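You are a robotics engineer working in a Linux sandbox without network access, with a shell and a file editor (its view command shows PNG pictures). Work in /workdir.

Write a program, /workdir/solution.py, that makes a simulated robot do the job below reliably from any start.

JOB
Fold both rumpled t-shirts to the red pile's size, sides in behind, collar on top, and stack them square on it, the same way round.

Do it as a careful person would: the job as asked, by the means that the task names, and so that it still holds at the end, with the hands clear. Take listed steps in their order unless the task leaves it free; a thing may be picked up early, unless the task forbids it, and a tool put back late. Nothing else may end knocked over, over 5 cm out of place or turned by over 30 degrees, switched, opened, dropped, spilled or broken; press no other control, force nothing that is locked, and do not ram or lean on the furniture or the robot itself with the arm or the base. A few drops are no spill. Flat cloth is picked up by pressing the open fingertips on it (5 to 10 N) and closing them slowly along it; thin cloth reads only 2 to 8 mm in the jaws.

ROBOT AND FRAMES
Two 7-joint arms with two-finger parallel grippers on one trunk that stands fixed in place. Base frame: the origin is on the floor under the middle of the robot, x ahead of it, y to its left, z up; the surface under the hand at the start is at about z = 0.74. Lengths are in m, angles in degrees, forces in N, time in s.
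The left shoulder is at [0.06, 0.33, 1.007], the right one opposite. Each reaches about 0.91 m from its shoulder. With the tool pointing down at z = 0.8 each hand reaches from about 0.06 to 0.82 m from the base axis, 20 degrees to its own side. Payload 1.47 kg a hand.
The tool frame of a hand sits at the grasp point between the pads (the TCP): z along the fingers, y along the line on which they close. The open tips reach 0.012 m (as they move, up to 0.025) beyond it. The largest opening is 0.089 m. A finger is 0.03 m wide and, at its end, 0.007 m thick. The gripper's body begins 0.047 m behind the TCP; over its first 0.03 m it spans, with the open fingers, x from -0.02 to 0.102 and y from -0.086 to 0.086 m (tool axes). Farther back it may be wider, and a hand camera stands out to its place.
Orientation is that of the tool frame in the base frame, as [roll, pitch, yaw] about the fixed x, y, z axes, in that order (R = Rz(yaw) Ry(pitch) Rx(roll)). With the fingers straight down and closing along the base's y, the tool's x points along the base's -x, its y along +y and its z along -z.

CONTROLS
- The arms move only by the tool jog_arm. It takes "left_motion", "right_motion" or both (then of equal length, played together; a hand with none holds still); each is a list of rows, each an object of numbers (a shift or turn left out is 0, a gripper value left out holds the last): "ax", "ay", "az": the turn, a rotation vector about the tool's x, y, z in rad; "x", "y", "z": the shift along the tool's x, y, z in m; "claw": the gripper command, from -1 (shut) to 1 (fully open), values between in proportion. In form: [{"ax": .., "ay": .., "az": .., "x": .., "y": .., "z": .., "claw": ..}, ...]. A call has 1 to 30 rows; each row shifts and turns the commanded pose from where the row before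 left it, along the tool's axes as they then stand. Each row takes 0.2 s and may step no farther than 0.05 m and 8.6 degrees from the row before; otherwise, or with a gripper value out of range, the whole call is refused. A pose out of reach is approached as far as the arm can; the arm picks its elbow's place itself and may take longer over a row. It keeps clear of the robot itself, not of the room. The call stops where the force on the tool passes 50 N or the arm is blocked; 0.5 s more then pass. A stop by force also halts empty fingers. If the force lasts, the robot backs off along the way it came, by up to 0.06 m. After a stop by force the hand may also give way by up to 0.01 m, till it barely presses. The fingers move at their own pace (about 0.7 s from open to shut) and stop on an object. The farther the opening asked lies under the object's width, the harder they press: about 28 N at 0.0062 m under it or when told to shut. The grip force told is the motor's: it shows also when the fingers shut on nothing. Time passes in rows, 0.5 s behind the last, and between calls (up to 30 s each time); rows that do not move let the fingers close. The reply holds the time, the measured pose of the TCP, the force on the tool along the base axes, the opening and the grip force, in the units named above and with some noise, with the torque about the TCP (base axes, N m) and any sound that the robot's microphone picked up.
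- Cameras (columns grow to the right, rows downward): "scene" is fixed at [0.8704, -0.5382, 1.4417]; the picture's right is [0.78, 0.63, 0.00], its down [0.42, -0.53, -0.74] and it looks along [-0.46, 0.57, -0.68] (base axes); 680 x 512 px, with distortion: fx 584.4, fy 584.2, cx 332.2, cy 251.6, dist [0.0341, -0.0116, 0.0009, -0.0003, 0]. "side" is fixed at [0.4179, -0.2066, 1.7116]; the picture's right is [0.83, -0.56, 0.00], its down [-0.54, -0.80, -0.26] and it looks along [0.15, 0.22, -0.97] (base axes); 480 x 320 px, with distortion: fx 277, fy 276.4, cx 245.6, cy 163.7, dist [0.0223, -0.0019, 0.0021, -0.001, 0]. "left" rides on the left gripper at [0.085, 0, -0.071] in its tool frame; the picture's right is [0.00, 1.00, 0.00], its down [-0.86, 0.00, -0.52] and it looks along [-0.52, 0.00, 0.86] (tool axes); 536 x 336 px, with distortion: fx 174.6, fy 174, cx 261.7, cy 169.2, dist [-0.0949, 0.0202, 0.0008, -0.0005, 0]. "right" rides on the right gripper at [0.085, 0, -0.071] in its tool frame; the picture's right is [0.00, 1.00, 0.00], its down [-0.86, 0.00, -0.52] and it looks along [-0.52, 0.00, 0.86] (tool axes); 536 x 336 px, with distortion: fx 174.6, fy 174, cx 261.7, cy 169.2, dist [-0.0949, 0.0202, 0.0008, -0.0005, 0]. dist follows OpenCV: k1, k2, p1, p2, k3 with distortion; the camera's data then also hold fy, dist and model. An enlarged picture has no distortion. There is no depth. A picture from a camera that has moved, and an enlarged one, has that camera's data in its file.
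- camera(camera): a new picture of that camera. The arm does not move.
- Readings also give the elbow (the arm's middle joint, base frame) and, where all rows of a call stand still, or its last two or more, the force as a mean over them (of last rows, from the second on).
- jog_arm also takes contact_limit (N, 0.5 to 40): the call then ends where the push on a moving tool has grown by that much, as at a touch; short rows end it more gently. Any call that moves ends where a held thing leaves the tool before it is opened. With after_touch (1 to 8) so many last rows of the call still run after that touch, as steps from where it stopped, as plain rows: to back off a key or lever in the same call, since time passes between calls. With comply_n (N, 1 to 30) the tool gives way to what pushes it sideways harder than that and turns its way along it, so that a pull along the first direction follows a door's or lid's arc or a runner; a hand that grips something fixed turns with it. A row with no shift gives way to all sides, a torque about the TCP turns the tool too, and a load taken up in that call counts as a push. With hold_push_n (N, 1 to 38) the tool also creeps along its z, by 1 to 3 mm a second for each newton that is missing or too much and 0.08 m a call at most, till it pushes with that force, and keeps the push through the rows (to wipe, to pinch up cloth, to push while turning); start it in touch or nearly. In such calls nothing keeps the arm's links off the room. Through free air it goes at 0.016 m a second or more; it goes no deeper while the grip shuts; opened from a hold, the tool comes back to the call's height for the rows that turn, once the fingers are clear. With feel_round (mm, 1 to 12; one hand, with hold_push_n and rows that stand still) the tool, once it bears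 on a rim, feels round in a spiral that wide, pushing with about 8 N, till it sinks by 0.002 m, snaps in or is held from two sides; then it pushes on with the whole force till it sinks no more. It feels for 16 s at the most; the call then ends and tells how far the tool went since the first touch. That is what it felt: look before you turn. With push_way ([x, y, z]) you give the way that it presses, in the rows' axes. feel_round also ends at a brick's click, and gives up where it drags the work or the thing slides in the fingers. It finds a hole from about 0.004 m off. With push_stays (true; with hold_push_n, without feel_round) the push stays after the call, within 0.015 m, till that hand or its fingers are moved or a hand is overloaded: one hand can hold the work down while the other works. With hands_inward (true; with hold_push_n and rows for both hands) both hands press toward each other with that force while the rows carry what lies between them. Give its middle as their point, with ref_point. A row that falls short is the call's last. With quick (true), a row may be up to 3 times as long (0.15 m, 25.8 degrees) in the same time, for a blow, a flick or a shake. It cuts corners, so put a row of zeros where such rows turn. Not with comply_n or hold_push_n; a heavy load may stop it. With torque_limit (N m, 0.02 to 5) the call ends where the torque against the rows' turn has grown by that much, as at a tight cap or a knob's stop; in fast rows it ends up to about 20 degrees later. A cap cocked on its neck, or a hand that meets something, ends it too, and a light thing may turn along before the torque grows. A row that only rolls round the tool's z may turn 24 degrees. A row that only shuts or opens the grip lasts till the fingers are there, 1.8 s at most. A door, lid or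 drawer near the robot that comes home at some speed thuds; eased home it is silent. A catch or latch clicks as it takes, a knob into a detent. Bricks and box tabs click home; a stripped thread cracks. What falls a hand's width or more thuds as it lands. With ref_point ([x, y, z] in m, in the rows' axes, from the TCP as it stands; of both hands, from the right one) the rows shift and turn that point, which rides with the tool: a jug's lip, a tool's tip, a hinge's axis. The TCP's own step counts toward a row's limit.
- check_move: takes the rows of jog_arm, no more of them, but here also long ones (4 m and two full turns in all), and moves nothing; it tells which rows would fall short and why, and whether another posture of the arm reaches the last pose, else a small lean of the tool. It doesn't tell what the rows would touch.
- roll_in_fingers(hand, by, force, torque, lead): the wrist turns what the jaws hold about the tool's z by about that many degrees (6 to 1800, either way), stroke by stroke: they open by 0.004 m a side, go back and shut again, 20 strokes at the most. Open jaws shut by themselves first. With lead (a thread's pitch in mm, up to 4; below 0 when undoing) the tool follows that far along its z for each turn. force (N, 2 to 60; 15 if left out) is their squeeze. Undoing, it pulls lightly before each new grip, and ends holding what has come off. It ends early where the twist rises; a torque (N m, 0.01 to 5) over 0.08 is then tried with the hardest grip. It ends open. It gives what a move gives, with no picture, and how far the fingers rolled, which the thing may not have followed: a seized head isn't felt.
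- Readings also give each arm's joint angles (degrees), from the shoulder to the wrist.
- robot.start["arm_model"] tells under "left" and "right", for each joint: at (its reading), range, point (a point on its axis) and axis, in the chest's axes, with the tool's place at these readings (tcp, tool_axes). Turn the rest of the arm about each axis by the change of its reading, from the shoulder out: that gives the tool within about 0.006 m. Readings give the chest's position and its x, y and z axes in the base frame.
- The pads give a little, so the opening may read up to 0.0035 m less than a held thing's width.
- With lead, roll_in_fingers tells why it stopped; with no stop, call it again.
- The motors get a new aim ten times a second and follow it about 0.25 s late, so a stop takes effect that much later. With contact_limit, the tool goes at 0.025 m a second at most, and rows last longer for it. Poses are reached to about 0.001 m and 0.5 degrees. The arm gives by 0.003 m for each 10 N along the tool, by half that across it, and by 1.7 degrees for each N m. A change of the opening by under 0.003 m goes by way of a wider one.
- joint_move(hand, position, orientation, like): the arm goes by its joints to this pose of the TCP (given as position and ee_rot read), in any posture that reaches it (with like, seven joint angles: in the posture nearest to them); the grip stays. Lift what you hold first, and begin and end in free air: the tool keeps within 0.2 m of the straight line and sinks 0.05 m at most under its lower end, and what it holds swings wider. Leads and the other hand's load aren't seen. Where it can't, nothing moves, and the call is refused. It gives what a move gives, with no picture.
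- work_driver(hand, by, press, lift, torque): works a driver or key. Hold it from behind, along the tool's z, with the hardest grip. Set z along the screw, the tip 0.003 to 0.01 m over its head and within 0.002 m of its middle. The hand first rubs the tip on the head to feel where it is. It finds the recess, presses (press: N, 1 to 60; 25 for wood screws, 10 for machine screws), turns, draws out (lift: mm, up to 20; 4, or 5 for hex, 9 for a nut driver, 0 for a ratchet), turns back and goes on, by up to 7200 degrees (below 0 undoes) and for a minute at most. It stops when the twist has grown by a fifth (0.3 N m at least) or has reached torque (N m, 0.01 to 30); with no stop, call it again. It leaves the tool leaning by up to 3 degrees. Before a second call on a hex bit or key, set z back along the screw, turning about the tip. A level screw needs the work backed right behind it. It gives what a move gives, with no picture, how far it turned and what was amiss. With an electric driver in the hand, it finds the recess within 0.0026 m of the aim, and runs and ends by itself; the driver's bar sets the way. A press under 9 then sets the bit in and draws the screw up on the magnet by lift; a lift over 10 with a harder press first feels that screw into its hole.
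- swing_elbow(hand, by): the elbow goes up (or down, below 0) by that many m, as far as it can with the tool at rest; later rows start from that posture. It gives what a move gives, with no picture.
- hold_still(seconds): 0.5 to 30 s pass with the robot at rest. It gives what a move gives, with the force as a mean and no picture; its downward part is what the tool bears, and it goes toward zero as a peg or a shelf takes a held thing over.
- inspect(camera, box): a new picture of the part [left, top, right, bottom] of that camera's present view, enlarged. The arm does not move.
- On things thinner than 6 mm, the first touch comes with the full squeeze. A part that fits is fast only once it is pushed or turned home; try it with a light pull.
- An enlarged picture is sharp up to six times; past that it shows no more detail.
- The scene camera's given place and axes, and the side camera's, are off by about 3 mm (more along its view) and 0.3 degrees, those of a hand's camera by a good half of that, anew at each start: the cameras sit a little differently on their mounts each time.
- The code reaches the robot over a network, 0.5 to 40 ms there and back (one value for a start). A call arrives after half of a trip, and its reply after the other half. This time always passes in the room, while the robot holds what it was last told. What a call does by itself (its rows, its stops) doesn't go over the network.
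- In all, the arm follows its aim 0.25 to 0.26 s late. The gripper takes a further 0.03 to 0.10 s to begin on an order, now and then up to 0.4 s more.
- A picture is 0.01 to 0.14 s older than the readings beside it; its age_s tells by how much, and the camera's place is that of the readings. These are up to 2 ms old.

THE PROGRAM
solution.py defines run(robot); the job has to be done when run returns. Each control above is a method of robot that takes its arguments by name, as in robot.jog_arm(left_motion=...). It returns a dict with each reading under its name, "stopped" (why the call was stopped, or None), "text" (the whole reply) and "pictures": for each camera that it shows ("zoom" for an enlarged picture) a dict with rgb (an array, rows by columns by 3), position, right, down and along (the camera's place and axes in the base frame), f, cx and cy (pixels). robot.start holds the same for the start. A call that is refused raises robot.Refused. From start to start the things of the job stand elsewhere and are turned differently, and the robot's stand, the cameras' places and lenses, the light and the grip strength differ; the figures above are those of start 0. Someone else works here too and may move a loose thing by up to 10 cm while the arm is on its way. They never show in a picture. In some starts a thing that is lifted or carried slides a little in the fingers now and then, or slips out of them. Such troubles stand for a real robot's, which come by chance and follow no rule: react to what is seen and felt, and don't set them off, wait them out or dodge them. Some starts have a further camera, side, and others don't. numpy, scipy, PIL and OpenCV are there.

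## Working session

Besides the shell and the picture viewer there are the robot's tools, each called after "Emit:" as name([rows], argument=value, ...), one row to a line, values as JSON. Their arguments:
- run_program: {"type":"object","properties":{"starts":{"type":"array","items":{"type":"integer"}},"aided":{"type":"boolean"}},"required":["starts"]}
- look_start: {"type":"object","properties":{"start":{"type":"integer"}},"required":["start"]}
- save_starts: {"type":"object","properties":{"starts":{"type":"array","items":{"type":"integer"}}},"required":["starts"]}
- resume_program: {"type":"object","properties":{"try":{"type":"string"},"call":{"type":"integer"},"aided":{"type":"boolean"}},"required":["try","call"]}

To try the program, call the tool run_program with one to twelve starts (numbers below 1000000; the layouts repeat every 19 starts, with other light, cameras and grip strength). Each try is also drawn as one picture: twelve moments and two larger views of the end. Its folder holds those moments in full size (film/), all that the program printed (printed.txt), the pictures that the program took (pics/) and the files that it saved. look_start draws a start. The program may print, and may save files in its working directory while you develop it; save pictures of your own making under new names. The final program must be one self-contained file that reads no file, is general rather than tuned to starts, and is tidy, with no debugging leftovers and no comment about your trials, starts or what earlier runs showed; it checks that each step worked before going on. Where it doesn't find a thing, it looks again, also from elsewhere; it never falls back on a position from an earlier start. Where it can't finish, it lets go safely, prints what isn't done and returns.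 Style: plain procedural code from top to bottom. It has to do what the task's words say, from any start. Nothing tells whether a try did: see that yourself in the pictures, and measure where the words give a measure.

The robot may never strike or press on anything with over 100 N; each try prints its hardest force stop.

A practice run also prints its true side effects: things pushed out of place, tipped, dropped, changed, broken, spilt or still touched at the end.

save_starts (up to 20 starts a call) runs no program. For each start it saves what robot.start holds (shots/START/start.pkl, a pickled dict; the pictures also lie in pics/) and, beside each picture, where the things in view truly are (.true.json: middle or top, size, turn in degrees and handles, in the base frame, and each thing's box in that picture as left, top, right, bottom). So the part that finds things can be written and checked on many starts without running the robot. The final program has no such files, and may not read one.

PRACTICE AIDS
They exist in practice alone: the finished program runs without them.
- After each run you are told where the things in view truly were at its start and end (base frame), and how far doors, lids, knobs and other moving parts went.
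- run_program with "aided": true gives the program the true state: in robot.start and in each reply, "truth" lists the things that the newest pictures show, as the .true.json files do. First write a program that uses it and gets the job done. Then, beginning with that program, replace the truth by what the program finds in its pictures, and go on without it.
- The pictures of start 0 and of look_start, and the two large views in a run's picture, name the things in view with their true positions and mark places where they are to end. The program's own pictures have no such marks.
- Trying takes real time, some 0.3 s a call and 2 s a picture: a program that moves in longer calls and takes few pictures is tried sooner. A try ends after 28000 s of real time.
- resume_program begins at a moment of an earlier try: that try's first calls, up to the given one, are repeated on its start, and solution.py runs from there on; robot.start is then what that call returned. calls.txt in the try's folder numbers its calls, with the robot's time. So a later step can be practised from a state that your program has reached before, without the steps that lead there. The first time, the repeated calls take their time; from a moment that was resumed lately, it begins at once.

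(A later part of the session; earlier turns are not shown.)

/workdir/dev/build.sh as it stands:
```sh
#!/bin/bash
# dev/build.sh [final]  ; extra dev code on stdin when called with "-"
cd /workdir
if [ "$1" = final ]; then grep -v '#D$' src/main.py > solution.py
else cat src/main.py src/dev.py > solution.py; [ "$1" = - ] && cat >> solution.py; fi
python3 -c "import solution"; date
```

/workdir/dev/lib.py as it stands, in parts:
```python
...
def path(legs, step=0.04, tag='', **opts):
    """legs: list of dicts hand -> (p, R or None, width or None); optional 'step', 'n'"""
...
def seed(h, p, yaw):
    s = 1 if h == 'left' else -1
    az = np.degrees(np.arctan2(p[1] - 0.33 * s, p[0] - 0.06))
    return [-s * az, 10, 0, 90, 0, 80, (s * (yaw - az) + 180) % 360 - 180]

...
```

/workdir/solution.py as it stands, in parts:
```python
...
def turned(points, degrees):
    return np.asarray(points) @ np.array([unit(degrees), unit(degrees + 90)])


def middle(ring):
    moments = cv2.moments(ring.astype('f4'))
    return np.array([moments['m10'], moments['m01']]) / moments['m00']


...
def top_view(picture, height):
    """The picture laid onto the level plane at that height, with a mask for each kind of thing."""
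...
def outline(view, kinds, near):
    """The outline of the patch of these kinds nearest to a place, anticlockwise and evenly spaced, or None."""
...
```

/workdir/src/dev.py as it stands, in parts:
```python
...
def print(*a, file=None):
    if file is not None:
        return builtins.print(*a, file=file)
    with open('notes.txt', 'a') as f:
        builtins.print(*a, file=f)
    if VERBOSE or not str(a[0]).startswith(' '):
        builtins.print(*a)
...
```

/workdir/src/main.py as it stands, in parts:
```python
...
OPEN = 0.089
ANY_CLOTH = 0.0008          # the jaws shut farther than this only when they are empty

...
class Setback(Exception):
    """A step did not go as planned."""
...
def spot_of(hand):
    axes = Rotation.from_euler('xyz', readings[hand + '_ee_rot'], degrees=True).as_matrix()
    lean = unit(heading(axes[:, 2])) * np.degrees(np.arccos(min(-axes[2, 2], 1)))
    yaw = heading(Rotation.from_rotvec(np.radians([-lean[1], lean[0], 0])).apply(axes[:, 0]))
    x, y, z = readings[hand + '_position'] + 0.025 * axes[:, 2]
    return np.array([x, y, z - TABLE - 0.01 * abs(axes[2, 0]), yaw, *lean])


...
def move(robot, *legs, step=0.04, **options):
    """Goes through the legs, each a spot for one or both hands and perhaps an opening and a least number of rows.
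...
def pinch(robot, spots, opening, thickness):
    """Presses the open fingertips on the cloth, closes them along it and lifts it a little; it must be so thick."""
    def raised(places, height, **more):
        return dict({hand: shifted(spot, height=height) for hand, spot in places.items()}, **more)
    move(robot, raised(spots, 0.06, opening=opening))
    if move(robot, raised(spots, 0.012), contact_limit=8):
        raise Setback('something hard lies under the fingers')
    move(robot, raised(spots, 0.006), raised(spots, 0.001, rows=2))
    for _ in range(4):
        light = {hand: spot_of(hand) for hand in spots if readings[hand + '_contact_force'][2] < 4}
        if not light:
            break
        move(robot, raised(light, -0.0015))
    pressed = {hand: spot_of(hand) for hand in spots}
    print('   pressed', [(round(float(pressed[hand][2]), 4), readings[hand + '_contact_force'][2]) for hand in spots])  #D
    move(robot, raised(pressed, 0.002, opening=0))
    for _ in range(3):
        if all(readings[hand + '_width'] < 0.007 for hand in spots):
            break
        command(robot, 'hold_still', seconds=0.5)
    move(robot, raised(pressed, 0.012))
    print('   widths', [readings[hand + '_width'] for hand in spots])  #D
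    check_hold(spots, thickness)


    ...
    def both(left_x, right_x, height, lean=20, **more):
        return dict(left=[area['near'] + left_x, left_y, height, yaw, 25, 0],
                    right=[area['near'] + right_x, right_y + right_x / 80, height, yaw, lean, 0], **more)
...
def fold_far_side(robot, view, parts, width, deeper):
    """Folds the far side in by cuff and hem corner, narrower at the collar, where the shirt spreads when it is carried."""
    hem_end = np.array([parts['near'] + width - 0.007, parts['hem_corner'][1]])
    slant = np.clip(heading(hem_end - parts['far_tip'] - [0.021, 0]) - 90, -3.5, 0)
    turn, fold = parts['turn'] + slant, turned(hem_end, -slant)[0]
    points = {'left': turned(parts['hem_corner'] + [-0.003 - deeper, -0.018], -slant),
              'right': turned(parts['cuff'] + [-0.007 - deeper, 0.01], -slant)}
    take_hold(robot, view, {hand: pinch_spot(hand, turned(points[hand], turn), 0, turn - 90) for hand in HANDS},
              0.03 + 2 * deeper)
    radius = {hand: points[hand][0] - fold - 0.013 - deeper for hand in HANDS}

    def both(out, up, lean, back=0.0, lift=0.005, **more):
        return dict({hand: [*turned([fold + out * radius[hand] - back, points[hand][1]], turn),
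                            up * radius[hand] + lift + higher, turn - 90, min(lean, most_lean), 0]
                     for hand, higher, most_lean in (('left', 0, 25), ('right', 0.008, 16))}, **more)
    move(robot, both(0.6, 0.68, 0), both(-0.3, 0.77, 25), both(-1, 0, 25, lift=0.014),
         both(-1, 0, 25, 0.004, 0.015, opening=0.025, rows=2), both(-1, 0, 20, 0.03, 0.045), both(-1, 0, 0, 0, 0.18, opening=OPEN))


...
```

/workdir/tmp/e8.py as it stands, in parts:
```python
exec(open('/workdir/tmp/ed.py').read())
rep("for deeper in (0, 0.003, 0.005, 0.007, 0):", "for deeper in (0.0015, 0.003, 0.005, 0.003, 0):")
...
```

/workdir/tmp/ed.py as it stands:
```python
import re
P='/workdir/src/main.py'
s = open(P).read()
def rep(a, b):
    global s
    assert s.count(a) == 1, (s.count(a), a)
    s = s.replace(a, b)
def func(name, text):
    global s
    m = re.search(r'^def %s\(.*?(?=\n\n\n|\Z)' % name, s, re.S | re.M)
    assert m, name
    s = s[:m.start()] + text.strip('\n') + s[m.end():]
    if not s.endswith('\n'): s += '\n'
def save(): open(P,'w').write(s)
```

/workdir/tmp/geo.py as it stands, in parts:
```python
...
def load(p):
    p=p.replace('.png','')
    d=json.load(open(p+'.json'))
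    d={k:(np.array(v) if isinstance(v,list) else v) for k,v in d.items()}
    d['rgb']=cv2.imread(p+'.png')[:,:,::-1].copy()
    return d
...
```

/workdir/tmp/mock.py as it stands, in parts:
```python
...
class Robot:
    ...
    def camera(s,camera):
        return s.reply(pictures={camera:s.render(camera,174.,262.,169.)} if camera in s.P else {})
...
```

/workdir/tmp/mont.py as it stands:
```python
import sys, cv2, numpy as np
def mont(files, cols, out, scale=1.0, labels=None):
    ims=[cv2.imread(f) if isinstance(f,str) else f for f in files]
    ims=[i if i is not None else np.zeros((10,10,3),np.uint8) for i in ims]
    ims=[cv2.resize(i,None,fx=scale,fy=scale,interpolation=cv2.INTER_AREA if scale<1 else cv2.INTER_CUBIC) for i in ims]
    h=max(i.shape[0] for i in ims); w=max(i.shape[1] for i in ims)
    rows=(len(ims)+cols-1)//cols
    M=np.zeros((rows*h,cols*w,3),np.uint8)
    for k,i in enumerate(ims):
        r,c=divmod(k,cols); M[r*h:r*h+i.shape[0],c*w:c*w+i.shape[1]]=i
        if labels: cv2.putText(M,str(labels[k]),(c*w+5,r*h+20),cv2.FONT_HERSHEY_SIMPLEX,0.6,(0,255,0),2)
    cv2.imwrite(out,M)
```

```bash
cd /workdir; python3 - <<'EOF'
import ast,sys
src=open('solution.py').read(); t=ast.parse(src)
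# unused locals / params / globals
for f in [n for n in ast.walk(t) if isinstance(n,ast.FunctionDef)]:
    st={n.id for n in ast.walk(f) if isinstance(n,ast.Name) and isinstance(n.ctx,ast.Store)}|{a.arg for a in f.args.args}
    ld={n.id for n in ast.walk(f) if isinstance(n,ast.Name) and isinstance(n.ctx,ast.Load)}
    u=st-ld-{'_'}
    if u: print(f.name,u)
ld={n.id for n in ast.walk(t) if isinstance(n,ast.Name) and isinstance(n.ctx,ast.Load)}
for n in t.body:
    if isinstance(n,ast.FunctionDef) and n.name not in ld: print('unused',n.name)
    if isinstance(n,ast.Assign):
        for x in ast.walk(n.targets[0]):
            if isinstance(x,ast.Name) and x.id not in ld: print('unused',x.id)
EOF
cat runs/038_start92101/notes.txt | cut -c1-200 | head -50
```

```text
unused run
   area: edge 0.193 hem 0.030 between -0.027 0.091
  hang cream [ 0.264 -0.297] [ 0.553 -0.363] False
   deeper left 0.000 room 0.206 0 0
   deeper right 0.000 room 0.851 0 0
   drift left [ 0.264 -0.297] [0.0045 0.    ] match 1.00
   pressed [(0.0008, 5.0)]
   widths [0.0039]
   drift right [ 0.553 -0.363] [-0.012  -0.0195] match 0.95
   pressed [(0.0011, 4.1)]
   widths [0.0036]
   span 0.380 0.0039 0.0036
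   neckline 2.68
   far side: slants 0.003 0.002 cuff 0.046 False
   laid: turn -0.0 length 0.448 width 0.301 near 0.414 hem -0.014 tips [[0.076, 0.003], [0.187, 0.0]] cuff [0.347 0.104] up True neat False
  hang cream [ 0.426 -0.028] [ 0.426 -0.415] False
   deeper left 0.000 room 0.475 0 0
   deeper right 0.000 room 0.830 0 0
   drift right [ 0.426 -0.415] [ 0.006  -0.0015] match 0.96
   pressed [(0.0008, 5.6), (-0.0001, 5.1)]
   widths [0.0061, 0.0063]
   span 0.400 0.0058 0.0063
   neckline 2.95
   far side: slants 0.002 -0.000 cuff 0.081 True
   laid: turn -0.0 length 0.453 width 0.291 near 0.408 hem 0.024 tips [[0.066, 0.006], [0.176, 0.0]] cuff [0.373 0.11 ] up True neat False
  hang cream [0.643 0.001] [ 0.615 -0.393] False
   deeper left 0.000 room 0.671 0 0
   deeper right 0.000 room 0.912 0 0
   drift right [ 0.615 -0.393] [-0.0015  0.    ] match 0.99
   pressed [(0.0012, 4.8), (0.0008, 5.7)]
   widths [0.0038, 0.0034]
   span 0.405 0.0038 0.0034
   neckline 0.46
   far side: slants 0.003 -0.002 cuff 0.068 True
   laid: turn -1.9 length 0.461 width 0.258 near 0.414 hem 0.045 tips [[0.028, 0.007], [0.137, 0.0]] cuff [0.326 0.106] up False neat True
   drift right [ 0.721 -0.324] [ 0.0015 -0.0015] match 0.99
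   pressed [(0.0021, 5.3), (0.0018, 6.4)]
   widths [0.0026, 0.0023]
   size cream [0.18  0.456] fill 0.90
   drift right [ 0.555 -0.409] [0. 0.] match 0.99
   pressed [(0.0053, 4.0), (0.0026, 4.3)]
   widths [0.0038, 0.0032]
   size cream [0.194 0.219] fill 0.88
   pile [ 0.42  -0.576] 1.8 expected [ 0.42  -0.575]
   drift right [ 0.387 -0.681] [-0.003  -0.0015] match 1.00
   pile [ 0.465 -0.351] 4.8 expected [ 0.49  -0.353]
   drift right [ 0.344 -0.341] [-0.0045 -0.0015] match 0.99
   pile [ 0.5  -0.35] 6.8 expected [ 0.49  -0.353]
   drift right [ 0.58  -0.179] [-0.003   0.0015] match 0.99
   pressed [(0.0026, 4.5), (0.0051, 5.3)]
   widths [0.006, 0.0074]
```

```bash
cd /workdir; cat > tmp/e9.py <<'EOF'
exec(open('/workdir/tmp/ed.py').read())
rep('''    """Folds the far side in by cuff and hem corner, narrower at the collar, where the shirt spreads when it is carried."""''',
    '''    """Folds the far side in by cuff and hem corner; narrower at the collar, where a shirt spreads as it is carried."""''')
rep("""         both(-1, 0, 25, 0.004, 0.015, opening=0.025, rows=2), both(-1, 0, 20, 0.03, 0.045), both(-1, 0, 0, 0, 0.18, opening=OPEN))""",
"""         both(-1, 0, 25, 0.004, 0.015, opening=0.025, rows=2), both(-1, 0, 20, 0.03, 0.045),
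         both(-1, 0, 0, 0, 0.18, opening=OPEN))""")
rep('''    """Presses the open fingertips on the cloth, closes them along it and lifts it a little; it must be so thick."""''',
    '''    """Presses the open fingertips on the cloth, closes them along it, lifts it a little and checks its thickness."""''')
rep('''ANY_CLOTH = 0.0008          # the jaws shut farther than this only when they are empty''',
    '''ANY_CLOTH = 0.0008          # only empty jaws shut farther than this''')
save()
EOF
python3 tmp/e9.py; dev/build.sh final; grep -n '#\|"""' solution.py | cut -c1-170; awk 'length>125' solution.py | wc -l; python3 -c "
import random
random.seed(8)
print([19*random.randrange(100,50000)+l for l in (3,6,9,10,14,15,17,7,8,0,12,16)])"; cp src/main.py src/main_v8.py; cp solution.py src/final_v8.py
```

```text
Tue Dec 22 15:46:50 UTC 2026
1:"""Folds the cream and the yellow t-shirt and stacks them on the red pile.
10:"""
20:LAYER = 0.018               # what a folded shirt adds to the pile
22:HELD_LENGTH = 0.398         # between the hands, when they hold a shirt taut by hem and shoulder
23:HEM_FLAP = 0.057            # how much of the hem is folded in on each side
24:SHOULDER_MARGIN = 0.031     # from the collar to a hand that holds the shoulder
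25:PUSH_HEIGHT = -0.0095       # fully open fingers are shorter, so their tips then just clear the table
26:SHIRTS = {'cream': (0.55, -0.2), 'yellow': (0.55, 0.25)}    # where to look first
33:ANY_CLOTH = 0.0008          # only empty jaws shut farther than this
35:RES = 0.0015                # cell size of the top views
39:table = {'edge': 0.4}       # the x from which on there is table; measured at the beginning
43:    """A step did not go as planned."""
46:# ---------------------------------------------------------------- plane geometry
85:# ---------------------------------------------------------------- reading pictures
88:    """Column and row of base-frame points, and whether they show clear of the hand's own fingers."""
105:    """The picture laid onto the level plane at that height, with a mask for each kind of thing."""
123:    """Where things of these kinds show, with gaps of up to so many cells closed."""
128:    """The outline of the patch of these kinds nearest to a place, anticlockwise and evenly spaced, or None."""
148:    """The part of a top view that lies these two ranges of distance along and across from a corner."""
155:    """How sharply the outline turns at each point, in degrees; outward corners are positive."""
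161:    """Direction and length of the straight piece of outline that begins at that index."""
170:    """How much darker than its surroundings the darkest line is that runs just inside an edge."""
176:    """Square corners where a stitched edge meets a plain one, as (place, way of the hem, way of the side), best first."""
190:    """The places on hem and shoulder by which to hang up a rumpled shirt: the fold line of its flattest side.
194:    """
213:    """The turn of a laid-out shirt's near edge, and its outline turned so that this edge runs along y."""
221:    """Whether seams show where the deep front neckline would run, as plainly as they do on the back of the collar."""
229:    """The landmarks of a shirt laid out with its collar to the right and its folded side near, in its squared frame."""
247:    """The two ends, on hem and shoulder, of the fold line on the far or the near side of a laid-out shirt."""
263:    """By how many degrees an outline has turned."""
271:# ---------------------------------------------------------------- moving the arms
299:    """Where the wrist is when the hand is at that spot, and the way in which the fingers point."""
306:    """Whether the arm's wrist can be where this spot needs it, with a little to spare."""
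313:    """The spot, with the fingers leaning outward as far as the arm needs."""
323:    """The spot nearest to that yaw and to upright at which both fingertips touch the floor, clear of the other shoulder.
326:    """
345:    """Goes through the legs, each a spot for one or both hands and perhaps an opening and a least number of rows.
348:    """
377:    """Takes an empty hand through free air to a spot; with the elbow up, if there is a way to that posture."""
407:    """Presses the open fingertips on the cloth, closes them along it, lifts it a little and checks its thickness."""
430:    """Lays down whatever is held, opens both hands and takes them up and apart."""
450:# ---------------------------------------------------------------- looking
457:    """A picture of a place from high above, by the hand on that side; the other hand is parked."""
466:    """An enlarged top view of a thing and its outline; looks from elsewhere if it is not where it is expected."""
485:    """How far the outline under a hovering hand has shifted since an earlier view of it."""
500:    """Brings the hands over their spots, makes sure that the cloth is still there, and pinches it."""
509:    """Where a shirt can be laid out between table edge, basket and pile: the x of its near side and the y of its hem."""
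519:# ---------------------------------------------------------------- folding
522:    """Lifts the shirt by hem (left hand) and shoulder (right hand) and pulls it taut, collar to the right."""
531:        # The nearer hand goes first and steps aside, since the other arm has to pass over it.
560:    """Lays the hanging shirt down toward the robot, so that the held side ends as its near edge."""
562:    loose = max(HELD_LENGTH - span, 0)      # cloth that sticks out beyond the hands, to be kept off the basket
575:    """Hangs and lays the shirt until it lies flat and face down with its near side folded in.
578:    """
602:    """Folds the far side in by cuff and hem corner; narrower at the collar, where a shirt spreads as it is carried."""
622:    """Rolls the collar end over onto the hem by its two corners, low, so that the sides stay folded."""
630:    # The right hand is tilted so that its finger beside the cloth reaches the table.
646:    """A view of a shirt that is being folded, its outline, and its length and width."""
653:    """Folds a shirt where it lies and returns its outline."""
678:# ---------------------------------------------------------------- stacking
689:    """Brings the pile's place and turn up to date by its outline, with whatever lies on it."""
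697:    """One push with the open fingertips, low on the side of the pile that faces away from the goal."""
722:    """Pushes the pile until it stands at the goal. Its place is in doubt unless it was seen there twice."""
741:    """Slides the pile back to where it stood; the long push comes last and goes straight, which keeps it from turning."""
748:    """Pinches the folded shirt at both ends of its fold; tells its turn and its length beyond the hands."""
765:    """Lifts the folded shirt by its fold, turns it and lays it on the pile, collar away from the robot."""
788:    """How far the top shirt's farthest edge lies off the matching edge of the pile."""
797:    """Fetches the pile to the folded shirt and lays the shirt on it."""
2
[284186, 463131, 469309, 159211, 242378, 879525, 56428, 107965, 172300, 310004, 632408, 262653]
```

Emit:
run_program(starts=[284186,463131,469309,159211,242378,879525,56428,107965,172300,310004,632408,262653])

```text
start 284186: the program ran to its end; ended at 404 s after 255 calls; force stops 0; side effects: none; picture: runs/039_start284186/film.png
truly, at the start (base frame, m): yellow t-shirt middle [0.517, 0.254, 0.753]; cream t-shirt middle [0.512, -0.255, 0.751]; sample basket middle [0.532, 0.274, 0.765], turned -85.0 degrees
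truly, at the end (base frame, m): yellow t-shirt middle [0.464, -0.572, 0.814]; cream t-shirt middle [0.459, -0.572, 0.792]; sample basket middle [0.532, 0.274, 0.765], turned -85.0 degrees; folded red t-shirt middle [0.468, -0.573, 0.771], turned -90.0 degrees; folded red t-shirt middle [0.469, -0.576, 0.75], turned -91.0 degrees

start 463131: the program ran to its end; ended at 412 s after 268 calls; force stops 0; side effects: none; picture: runs/039_start463131/film.png
truly, at the start (base frame, m): yellow t-shirt middle [0.43, 0.181, 0.753]; cream t-shirt middle [0.426, -0.305, 0.751]; sample basket middle [0.448, 0.198, 0.765], turned -96.0 degrees
truly, at the end (base frame, m): yellow t-shirt middle [0.407, -0.621, 0.816]; cream t-shirt middle [0.405, -0.626, 0.792]; sample basket middle [0.448, 0.198, 0.765], turned -96.0 degrees; folded red t-shirt middle [0.421, -0.621, 0.771], turned -90.0 degrees; folded red t-shirt middle [0.423, -0.626, 0.75], turned -92.0 degrees

start 469309: the program ran to its end; ended at 419 s after 273 calls; force stops 0; side effects: none; picture: runs/039_start469309/film.png
truly, at the start (base frame, m): yellow t-shirt middle [0.403, 0.327, 0.753]; cream t-shirt middle [0.422, -0.192, 0.751]; sample basket middle [0.42, 0.345, 0.765], turned -94.0 degrees
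truly, at the end (base frame, m): yellow t-shirt middle [0.416, -0.468, 0.817]; cream t-shirt middle [0.416, -0.472, 0.793]; folded red t-shirt middle [0.418, -0.47, 0.771], turned -90.0 degrees; folded red t-shirt middle [0.42, -0.474, 0.75], turned -91.0 degrees; sample basket middle [0.42, 0.345, 0.765], turned -94.0 degrees

start 159211: the program ran to its end; ended at 412 s after 266 calls; force stops 0; side effects: none; picture: runs/039_start159211/film.png
truly, at the start (base frame, m): yellow t-shirt middle [0.427, 0.23, 0.753]; cream t-shirt middle [0.427, -0.306, 0.751]; sample basket middle [0.439, 0.252, 0.765], turned -80.0 degrees
truly, at the end (base frame, m): yellow t-shirt middle [0.417, -0.619, 0.814]; cream t-shirt middle [0.409, -0.619, 0.792]; sample basket middle [0.439, 0.252, 0.765], turned -80.0 degrees; folded red t-shirt middle [0.422, -0.622, 0.771], turned -89.0 degrees; folded red t-shirt middle [0.424, -0.624, 0.75], turned -91.0 degrees

start 242378: the program ran to its end; ended at 397 s after 251 calls; force stops 0; side effects: none; picture: runs/039_start242378/film.png
truly, at the start (base frame, m): yellow t-shirt middle [0.543, 0.234, 0.753]; cream t-shirt middle [0.513, -0.215, 0.751]; sample basket middle [0.56, 0.253, 0.765], turned -92.0 degrees
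truly, at the end (base frame, m): yellow t-shirt middle [0.515, -0.528, 0.814]; cream t-shirt middle [0.509, -0.527, 0.792]; folded red t-shirt middle [0.515, -0.525, 0.771], turned -90.0 degrees; sample basket middle [0.56, 0.253, 0.765], turned -92.0 degrees; folded red t-shirt middle [0.516, -0.529, 0.75], turned -91.0 degrees

start 879525: the program ran to its end; ended at 416 s after 267 calls; force stops 0; side effects: none; picture: runs/039_start879525/film.png
truly, at the start (base frame, m): yellow t-shirt middle [0.435, 0.21, 0.753]; cream t-shirt middle [0.486, -0.285, 0.751]; sample basket middle [0.454, 0.227, 0.765], turned -99.0 degrees
truly, at the end (base frame, m): yellow t-shirt middle [0.418, -0.572, 0.814]; cream t-shirt middle [0.416, -0.574, 0.792]; sample basket middle [0.454, 0.227, 0.765], turned -99.0 degrees; folded red t-shirt middle [0.418, -0.572, 0.771], turned -90.0 degrees; folded red t-shirt middle [0.419, -0.576, 0.75], turned -91.0 degrees

start 56428: the program ran to its end; ended at 417 s after 268 calls; force stops 0; side effects: none; picture: runs/039_start56428/film.png
truly, at the start (base frame, m): yellow t-shirt middle [0.444, 0.209, 0.753]; cream t-shirt middle [0.401, -0.317, 0.751]; sample basket middle [0.46, 0.229, 0.765], turned -89.0 degrees
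truly, at the end (base frame, m): yellow t-shirt middle [0.429, -0.614, 0.814]; cream t-shirt middle [0.414, -0.628, 0.793]; sample basket middle [0.46, 0.229, 0.765], turned -89.0 degrees; folded red t-shirt middle [0.42, -0.623, 0.771], turned -91.0 degrees; folded red t-shirt middle [0.422, -0.626, 0.75], turned -91.0 degrees

start 107965: the program ran to its end; ended at 387 s after 246 calls; force stops 0; side effects: none; picture: runs/039_start107965/film.png
truly, at the start (base frame, m): yellow t-shirt middle [0.518, 0.258, 0.753]; cream t-shirt middle [0.603, -0.29, 0.751]; sample basket middle [0.533, 0.278, 0.765], turned -87.0 degrees
truly, at the end (base frame, m): yellow t-shirt middle [0.516, -0.572, 0.813]; cream t-shirt middle [0.506, -0.57, 0.792]; sample basket middle [0.533, 0.278, 0.765], turned -87.0 degrees; folded red t-shirt middle [0.517, -0.577, 0.75], turned -91.0 degrees

start 172300: the program ran to its end; ended at 417 s after 269 calls; force stops 0; side effects: none; picture: runs/039_start172300/film.png
truly, at the start (base frame, m): yellow t-shirt middle [0.449, 0.251, 0.753]; cream t-shirt middle [0.441, -0.249, 0.751]; sample basket middle [0.462, 0.273, 0.765], turned -80.0 degrees
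truly, at the end (base frame, m): yellow t-shirt middle [0.428, -0.569, 0.815]; cream t-shirt middle [0.419, -0.571, 0.792]; sample basket middle [0.462, 0.273, 0.765], turned -80.0 degrees; folded red t-shirt middle [0.421, -0.576, 0.771], turned -89.0 degrees; folded red t-shirt middle [0.425, -0.577, 0.75], turned -91.0 degrees

start 310004: the program ran to its end; ended at 384 s after 258 calls; force stops 0; side effects: none; picture: runs/039_start310004/film.png
truly, at the start (base frame, m): yellow t-shirt middle [0.612, 0.185, 0.753]; cream t-shirt middle [0.611, -0.268, 0.751]; sample basket middle [0.628, 0.205, 0.765], turned -89.0 degrees
truly, at the end (base frame, m): yellow t-shirt middle [0.61, -0.587, 0.815]; cream t-shirt middle [0.604, -0.592, 0.793]; sample basket middle [0.628, 0.205, 0.765], turned -89.0 degrees; folded red t-shirt middle [0.609, -0.577, 0.771], turned -91.0 degrees; folded red t-shirt middle [0.612, -0.582, 0.75], turned -93.0 degrees

start 632408: the program ran to its end; ended at 421 s after 269 calls; force stops 0; side effects: none; picture: runs/039_start632408/film.png
truly, at the start (base frame, m): yellow t-shirt middle [0.601, 0.312, 0.753]; cream t-shirt middle [0.563, -0.223, 0.751]; sample basket middle [0.614, 0.334, 0.765], turned -80.0 degrees
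truly, at the end (base frame, m): yellow t-shirt middle [0.55, -0.515, 0.815]; cream t-shirt middle [0.559, -0.515, 0.792]; folded red t-shirt middle [0.564, -0.524, 0.771], turned -91.0 degrees; folded red t-shirt middle [0.565, -0.525, 0.75], turned -93.0 degrees; sample basket middle [0.614, 0.334, 0.765], turned -80.0 degrees

start 262653: the program ran to its end; ended at 425 s after 269 calls; force stops 0; side effects: none; picture: runs/039_start262653/film.png
truly, at the start (base frame, m): yellow t-shirt middle [0.452, 0.341, 0.753]; cream t-shirt middle [0.461, -0.228, 0.751]; sample basket middle [0.465, 0.363, 0.765], turned -81.0 degrees
truly, at the end (base frame, m): yellow t-shirt middle [0.421, -0.518, 0.814]; cream t-shirt middle [0.421, -0.523, 0.792]; folded red t-shirt middle [0.42, -0.525, 0.771], turned -89.0 degrees; sample basket middle [0.465, 0.363, 0.765], turned -81.0 degrees; folded red t-shirt middle [0.423, -0.526, 0.75], turned -90.0 degrees
```

```bash
cd /workdir; for f in runs/039_*/printed.txt; do [ -s $f ] && { echo $f; cat $f; }; done; python3 tmp/ba.py cream 039_start{284186,463131,469309,159211,242378,879525}; cp tmp/a.png tmp/b1.png; python3 tmp/ba.py cream 039_start{56428,107965,172300,310004,632408,262653}; cp tmp/a.png tmp/b2.png; python3 tmp/ends.py 039 4; cat tmp/ends.py
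```

```text
import sys,glob; sys.path.insert(0,'/workdir/tmp'); sys.path.insert(0,'/workdir')
from geo import *
import solution as S
# ends.py RUNPREFIX cols [k]: k-th last zoom, cropped about the stack
ims=[];lab=[]; k=int(sys.argv[3]) if len(sys.argv)>3 else 1
for r in sorted(glob.glob('/workdir/runs/%s*'%sys.argv[1])):
    fs=sorted(glob.glob(r+'/pics/*zoom.png'))
    if not fs: continue
    p=load(fs[-k]); ring=S.outline(S.top_view(p,0.08),('red','cream','yellow'),(0.5,-0.55))
    if ring is None: continue
    c=S.middle(ring); ims.append(top(p,c[0]-.16,c[0]+.16,c[1]-.16,c[1]+.16,0.82,0.001)); lab.append(r.split('start')[-1])
mont(ims,int(sys.argv[2]),'/workdir/tmp/a.png',1,lab)
```

View /workdir/tmp/b1.png

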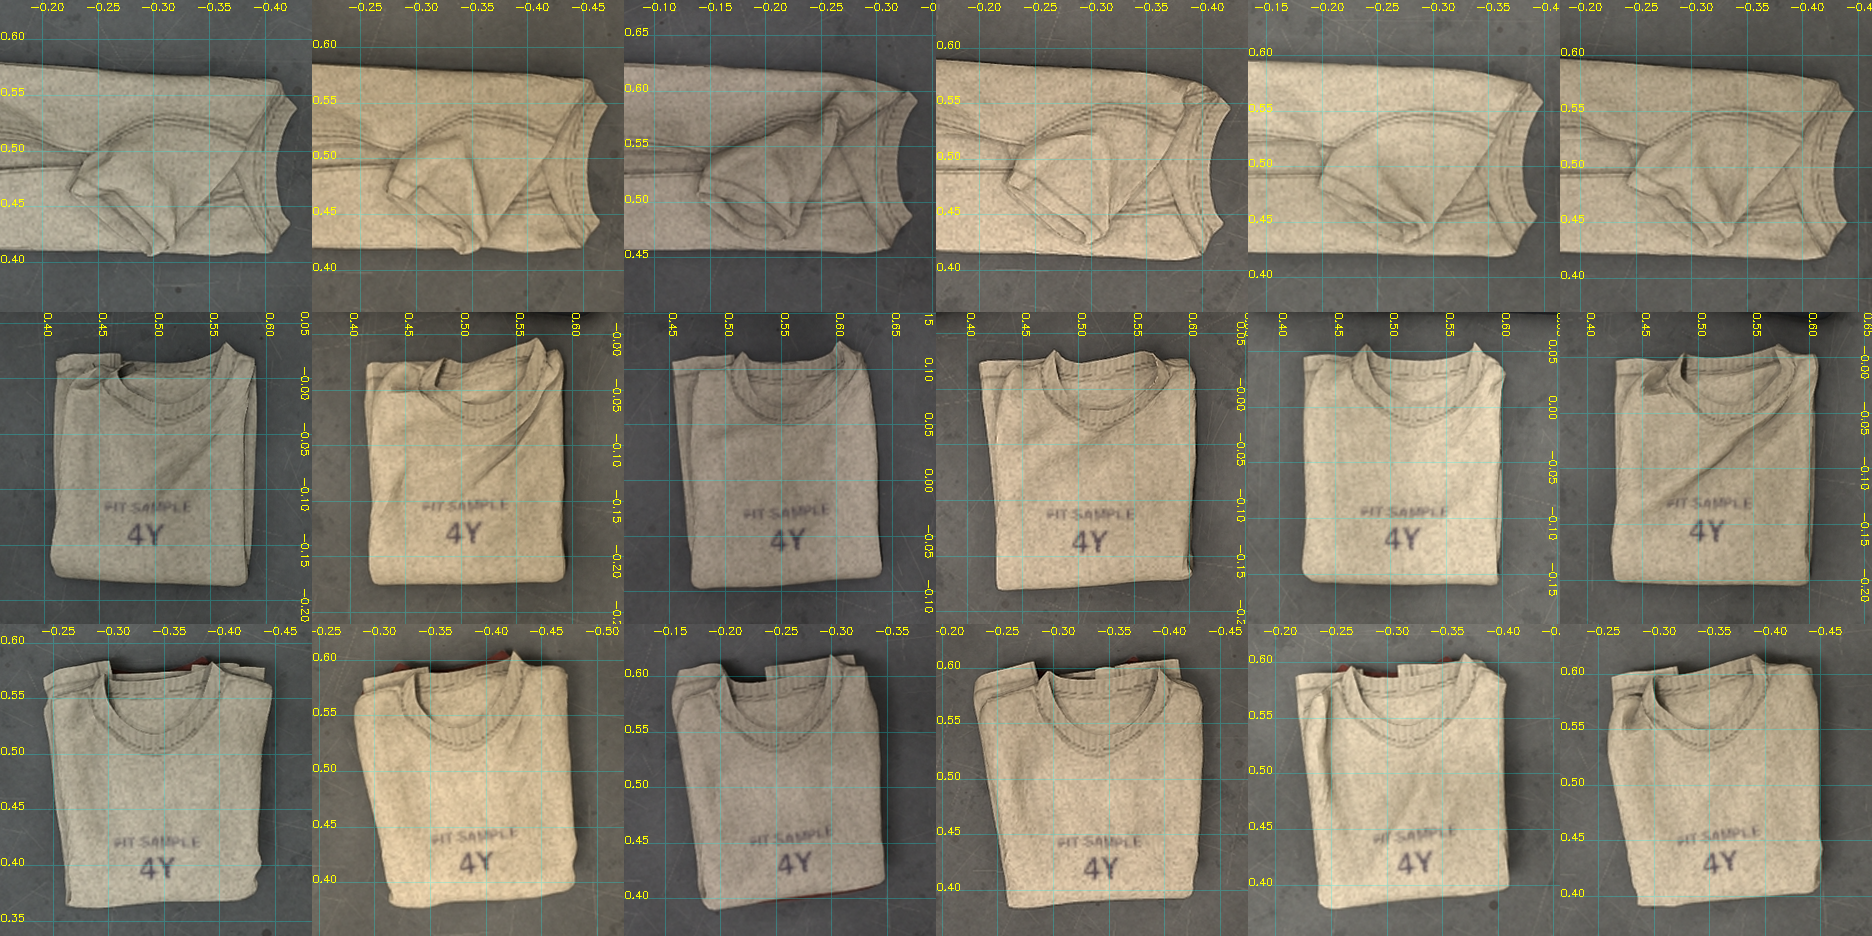

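View /workdir/tmp/b2.png

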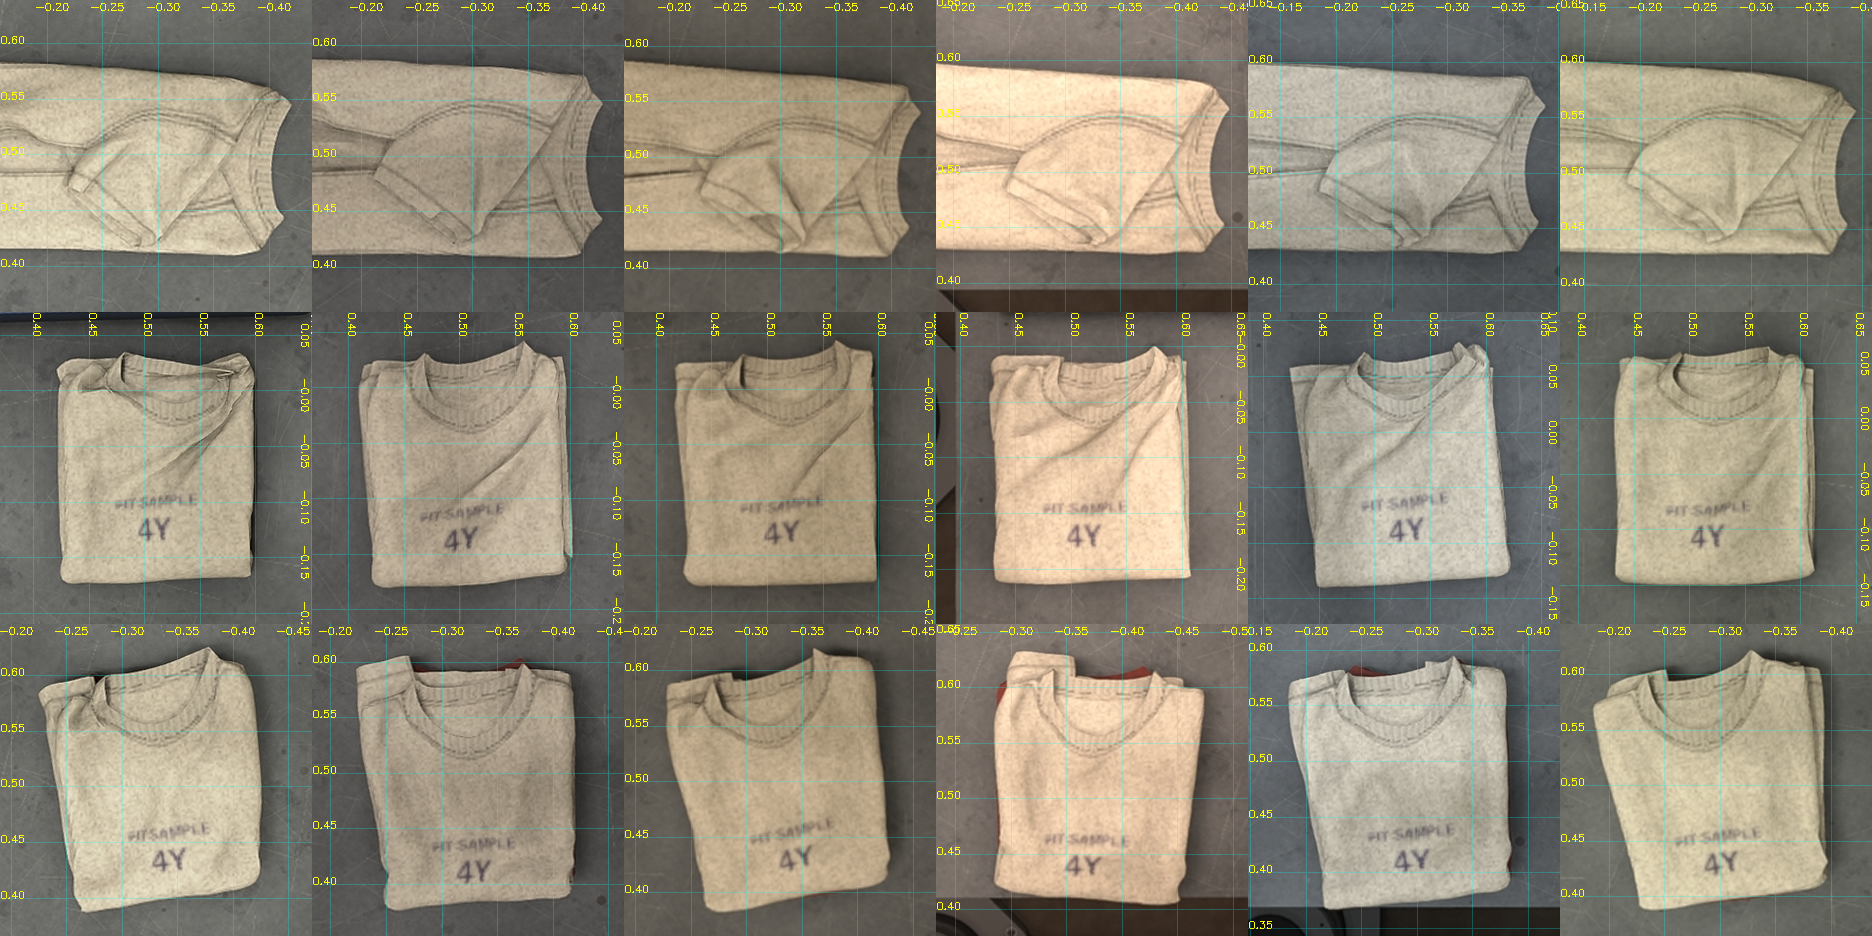

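View /workdir/tmp/a.png

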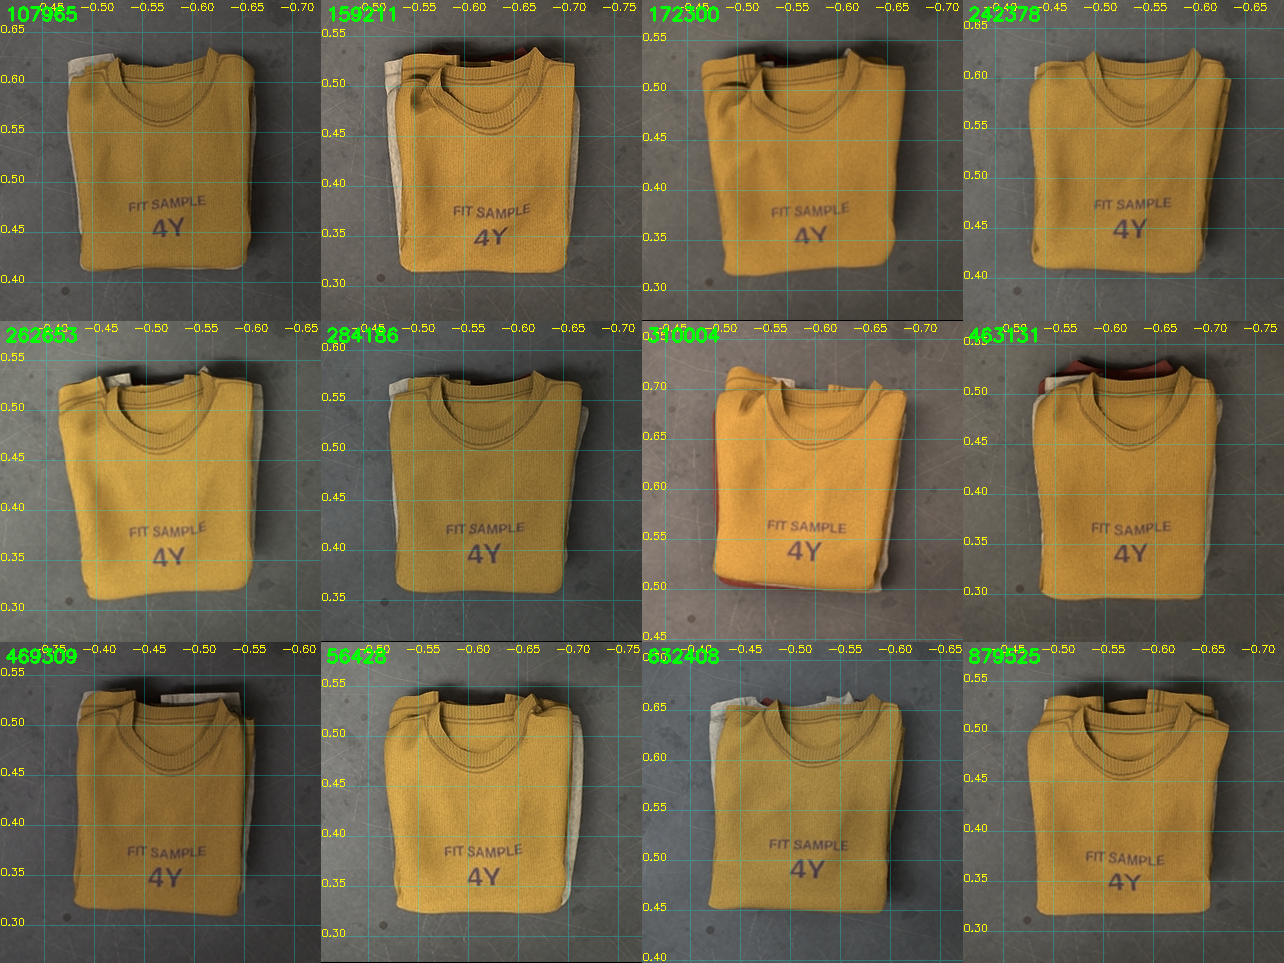

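```bash
cd /workdir; cat > tmp/sizes.py <<'EOF'
import sys,glob; sys.path.insert(0,'/workdir/tmp'); sys.path.insert(0,'/workdir')
from geo import *
import solution as S
def box(ring):
    turn=(cv2.minAreaRect(ring.astype('f4'))[2]+45)%90-45
    return np.ptp(S.turned(ring,-turn),axis=0),turn
for r in sorted(glob.glob('/workdir/runs/%s*'%sys.argv[1])):
    fs=sorted(glob.glob(r+'/pics/*zoom.png')); out=[]
    ring=S.outline(S.top_view(load(fs[0]),0.042),('red',),(0.5,-0.55)); out.append(('red',box(ring),S.middle(ring)))
    last=None
    for f in fs:
        v=S.top_view(load(f),0.062); ring=S.outline(v,('cream',),(0.5,-0.55))
        if ring is not None and np.ptp(ring,axis=0).max()<0.26 and S.middle(ring)[1]<-0.44 and last is None and cv2.contourArea(ring.astype('f4'))>0.03: last=ring
    out.append(('cream',box(last),S.middle(last)))
    ring=S.outline(S.top_view(load(fs[-1]),0.082),('yellow',),(0.5,-0.55)); out.append(('yellow',box(ring),S.middle(ring)))
    print(r.split('start')[-1].rjust(7),' | '.join('%s %.3f x %.3f %5.1f deg'%(n,*b[0],b[1]) for n,b,c in out),'| stack off first pile place %.3f'%np.linalg.norm(out[2][2]-out[0][2]))
EOF
python3 tmp/sizes.py 039; cmp solution.py runs/039_start284186/solution.py && echo same
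```

```text
 107965 red 0.214 x 0.180   1.8 deg | cream 0.228 x 0.192   0.0 deg | yellow 0.215 x 0.185   1.3 deg | stack off first pile place 0.006
 159211 red 0.215 x 0.179   1.8 deg | cream 0.219 x 0.203  -0.7 deg | yellow 0.221 x 0.177   0.0 deg | stack off first pile place 0.008
 172300 red 0.214 x 0.181   1.8 deg | cream 0.218 x 0.193   5.2 deg | yellow 0.220 x 0.201   4.3 deg | stack off first pile place 0.015
 242378 red 0.215 x 0.183   1.8 deg | cream 0.217 x 0.186   0.9 deg | yellow 0.219 x 0.198   0.0 deg | stack off first pile place 0.006
 262653 red 0.213 x 0.181   2.7 deg | cream 0.218 x 0.205   4.9 deg | yellow 0.220 x 0.194   3.2 deg | stack off first pile place 0.013
 284186 red 0.214 x 0.180   1.8 deg | cream 0.219 x 0.204   0.0 deg | yellow 0.216 x 0.189   0.0 deg | stack off first pile place 0.005
 310004 red 0.216 x 0.182   0.9 deg | cream 0.217 x 0.189  -4.2 deg | yellow 0.211 x 0.186  -7.2 deg | stack off first pile place 0.009
 463131 red 0.215 x 0.179   1.8 deg | cream 0.219 x 0.193   0.0 deg | yellow 0.230 x 0.182   0.8 deg | stack off first pile place 0.006
 469309 red 0.212 x 0.180   1.9 deg | cream 0.219 x 0.183   0.0 deg | yellow 0.217 x 0.174  -3.3 deg | stack off first pile place 0.010
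  56428 red 0.212 x 0.178   1.8 deg | cream 0.217 x 0.191   4.8 deg | yellow 0.219 x 0.186  -1.8 deg | stack off first pile place 0.018
 632408 red 0.215 x 0.181   0.0 deg | cream 0.215 x 0.192   2.1 deg | yellow 0.213 x 0.184  -2.2 deg | stack off first pile place 0.011
 879525 red 0.214 x 0.182   1.8 deg | cream 0.216 x 0.192   0.0 deg | yellow 0.221 x 0.198   0.7 deg | stack off first pile place 0.010
same
```

View /workdir/runs/039_start463131/film.png

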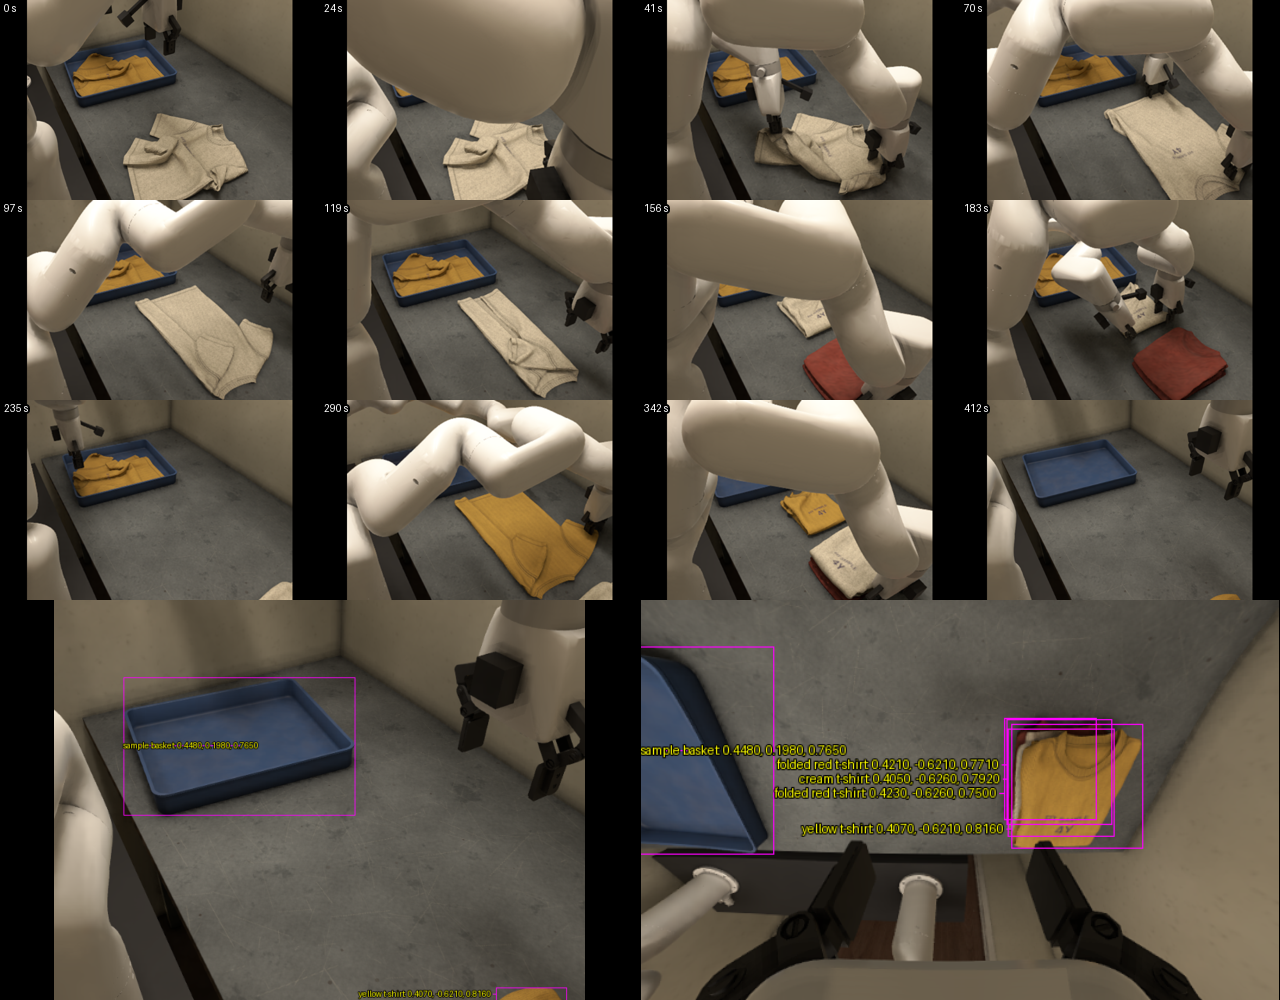

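```bash
cd /workdir; cat > dev/e_slip.py <<'EOF'

VERBOSE = True
_n = [0]
def dev_shot(robot):
    _n[0] += 1
    if _n[0] == 2:
        move(robot, {'right': spot_of('right'), 'opening': 0.03, 'rows': 2})
        move(robot, {'right': spot_of('right'), 'opening': 0, 'rows': 4})
    robot.camera(camera='scene')
def dev_stop(robot, name, stage, parts):
    raise Setback('test ends: spread')
EOF
dev/build.sh - < dev/e_slip.py
```

```text
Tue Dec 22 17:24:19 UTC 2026
```

Emit:
resume_program(try="039_start284186", call=1)

```text
start 284186: the program ran to its end; ended at 149 s after 134 calls; force stops 0; side effects: none; picture: runs/040_start284186/film.png
truly, at the start (base frame, m): yellow t-shirt middle [0.517, 0.254, 0.753]; cream t-shirt middle [0.512, -0.255, 0.751]; sample basket middle [0.532, 0.274, 0.765], turned -85.0 degrees
truly, at the end (base frame, m): yellow t-shirt middle [0.517, 0.254, 0.753]; cream t-shirt middle [0.614, -0.035, 0.759]; folded red t-shirt middle [0.466, -0.575, 0.771], turned -89.0 degrees; sample basket middle [0.532, 0.274, 0.765], turned -85.0 degrees; folded red t-shirt middle [0.465, -0.583, 0.75], turned -91.0 degrees
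   area: edge 0.243 hem 0.030 between -0.027 0.096
  hang cream [ 0.386 -0.389] [ 0.666 -0.293] False
   deeper left 0.025 room 0.262 -50 22
   deeper right 0.000 room 0.869 0 0
   drift left [ 0.41  -0.381] [ 0.006  -0.0015] match 1.00
   pressed [(0.0028, 4.5)]
   widths [0.0029]
   drift right [ 0.666 -0.293] [-0.006 -0.012] match 0.90
   pressed [(0.0006, 5.1)]
   widths [0.0036]
   span 0.351 0.0029 0.0036
   neckline 2.62
   far side: slants 0.024 -0.012 cuff 0.095 False
   laid: turn -3.0 length 0.438 width 0.267 near 0.434 hem -0.005 tips [[0.059, 0.0], [0.169, 0.001]] cuff [0.362 0.126] up True neat False
  hang cream [ 0.444 -0.045] [ 0.424 -0.428] False
   deeper left 0.000 room 0.478 0 0
   deeper right 0.000 room 0.841 0 0
   drift right [ 0.424 -0.428] [0.003 0.   ] match 0.96
   pressed [(0.0008, 5.5), (0.0008, 5.6)]
   widths [0.0039, 0.0044]
   span 0.397 0.0039 0.0044
Spreading the cream shirt: the right hand holds too little of the cloth.
Spreading the cream shirt: no hem corner shows.
Spreading the cream shirt: no hem corner shows.
Spreading the cream shirt: no hem corner shows.
Spreading the cream shirt: no hem corner shows.
Spreading the cream shirt: no hem corner shows.
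Spreading the cream shirt: no hem corner shows.
Spreading the cream shirt: no hem corner shows.
Spreading the cream shirt: no hem corner shows.
Not done: folding and stacking the cream and the yellow shirt (it would not lie flat).
```

```bash
cd /workdir; cp src/final_v8.py solution.py; ls runs/040_start284186/pics | grep png | tail -12
```

```text
103_right.png
104_zoom.png
111_right.png
112_zoom.png
120_right.png
121_zoom.png
129_right.png
130_zoom.png
138_right.png
139_zoom.png
147_right.png
148_zoom.png
```

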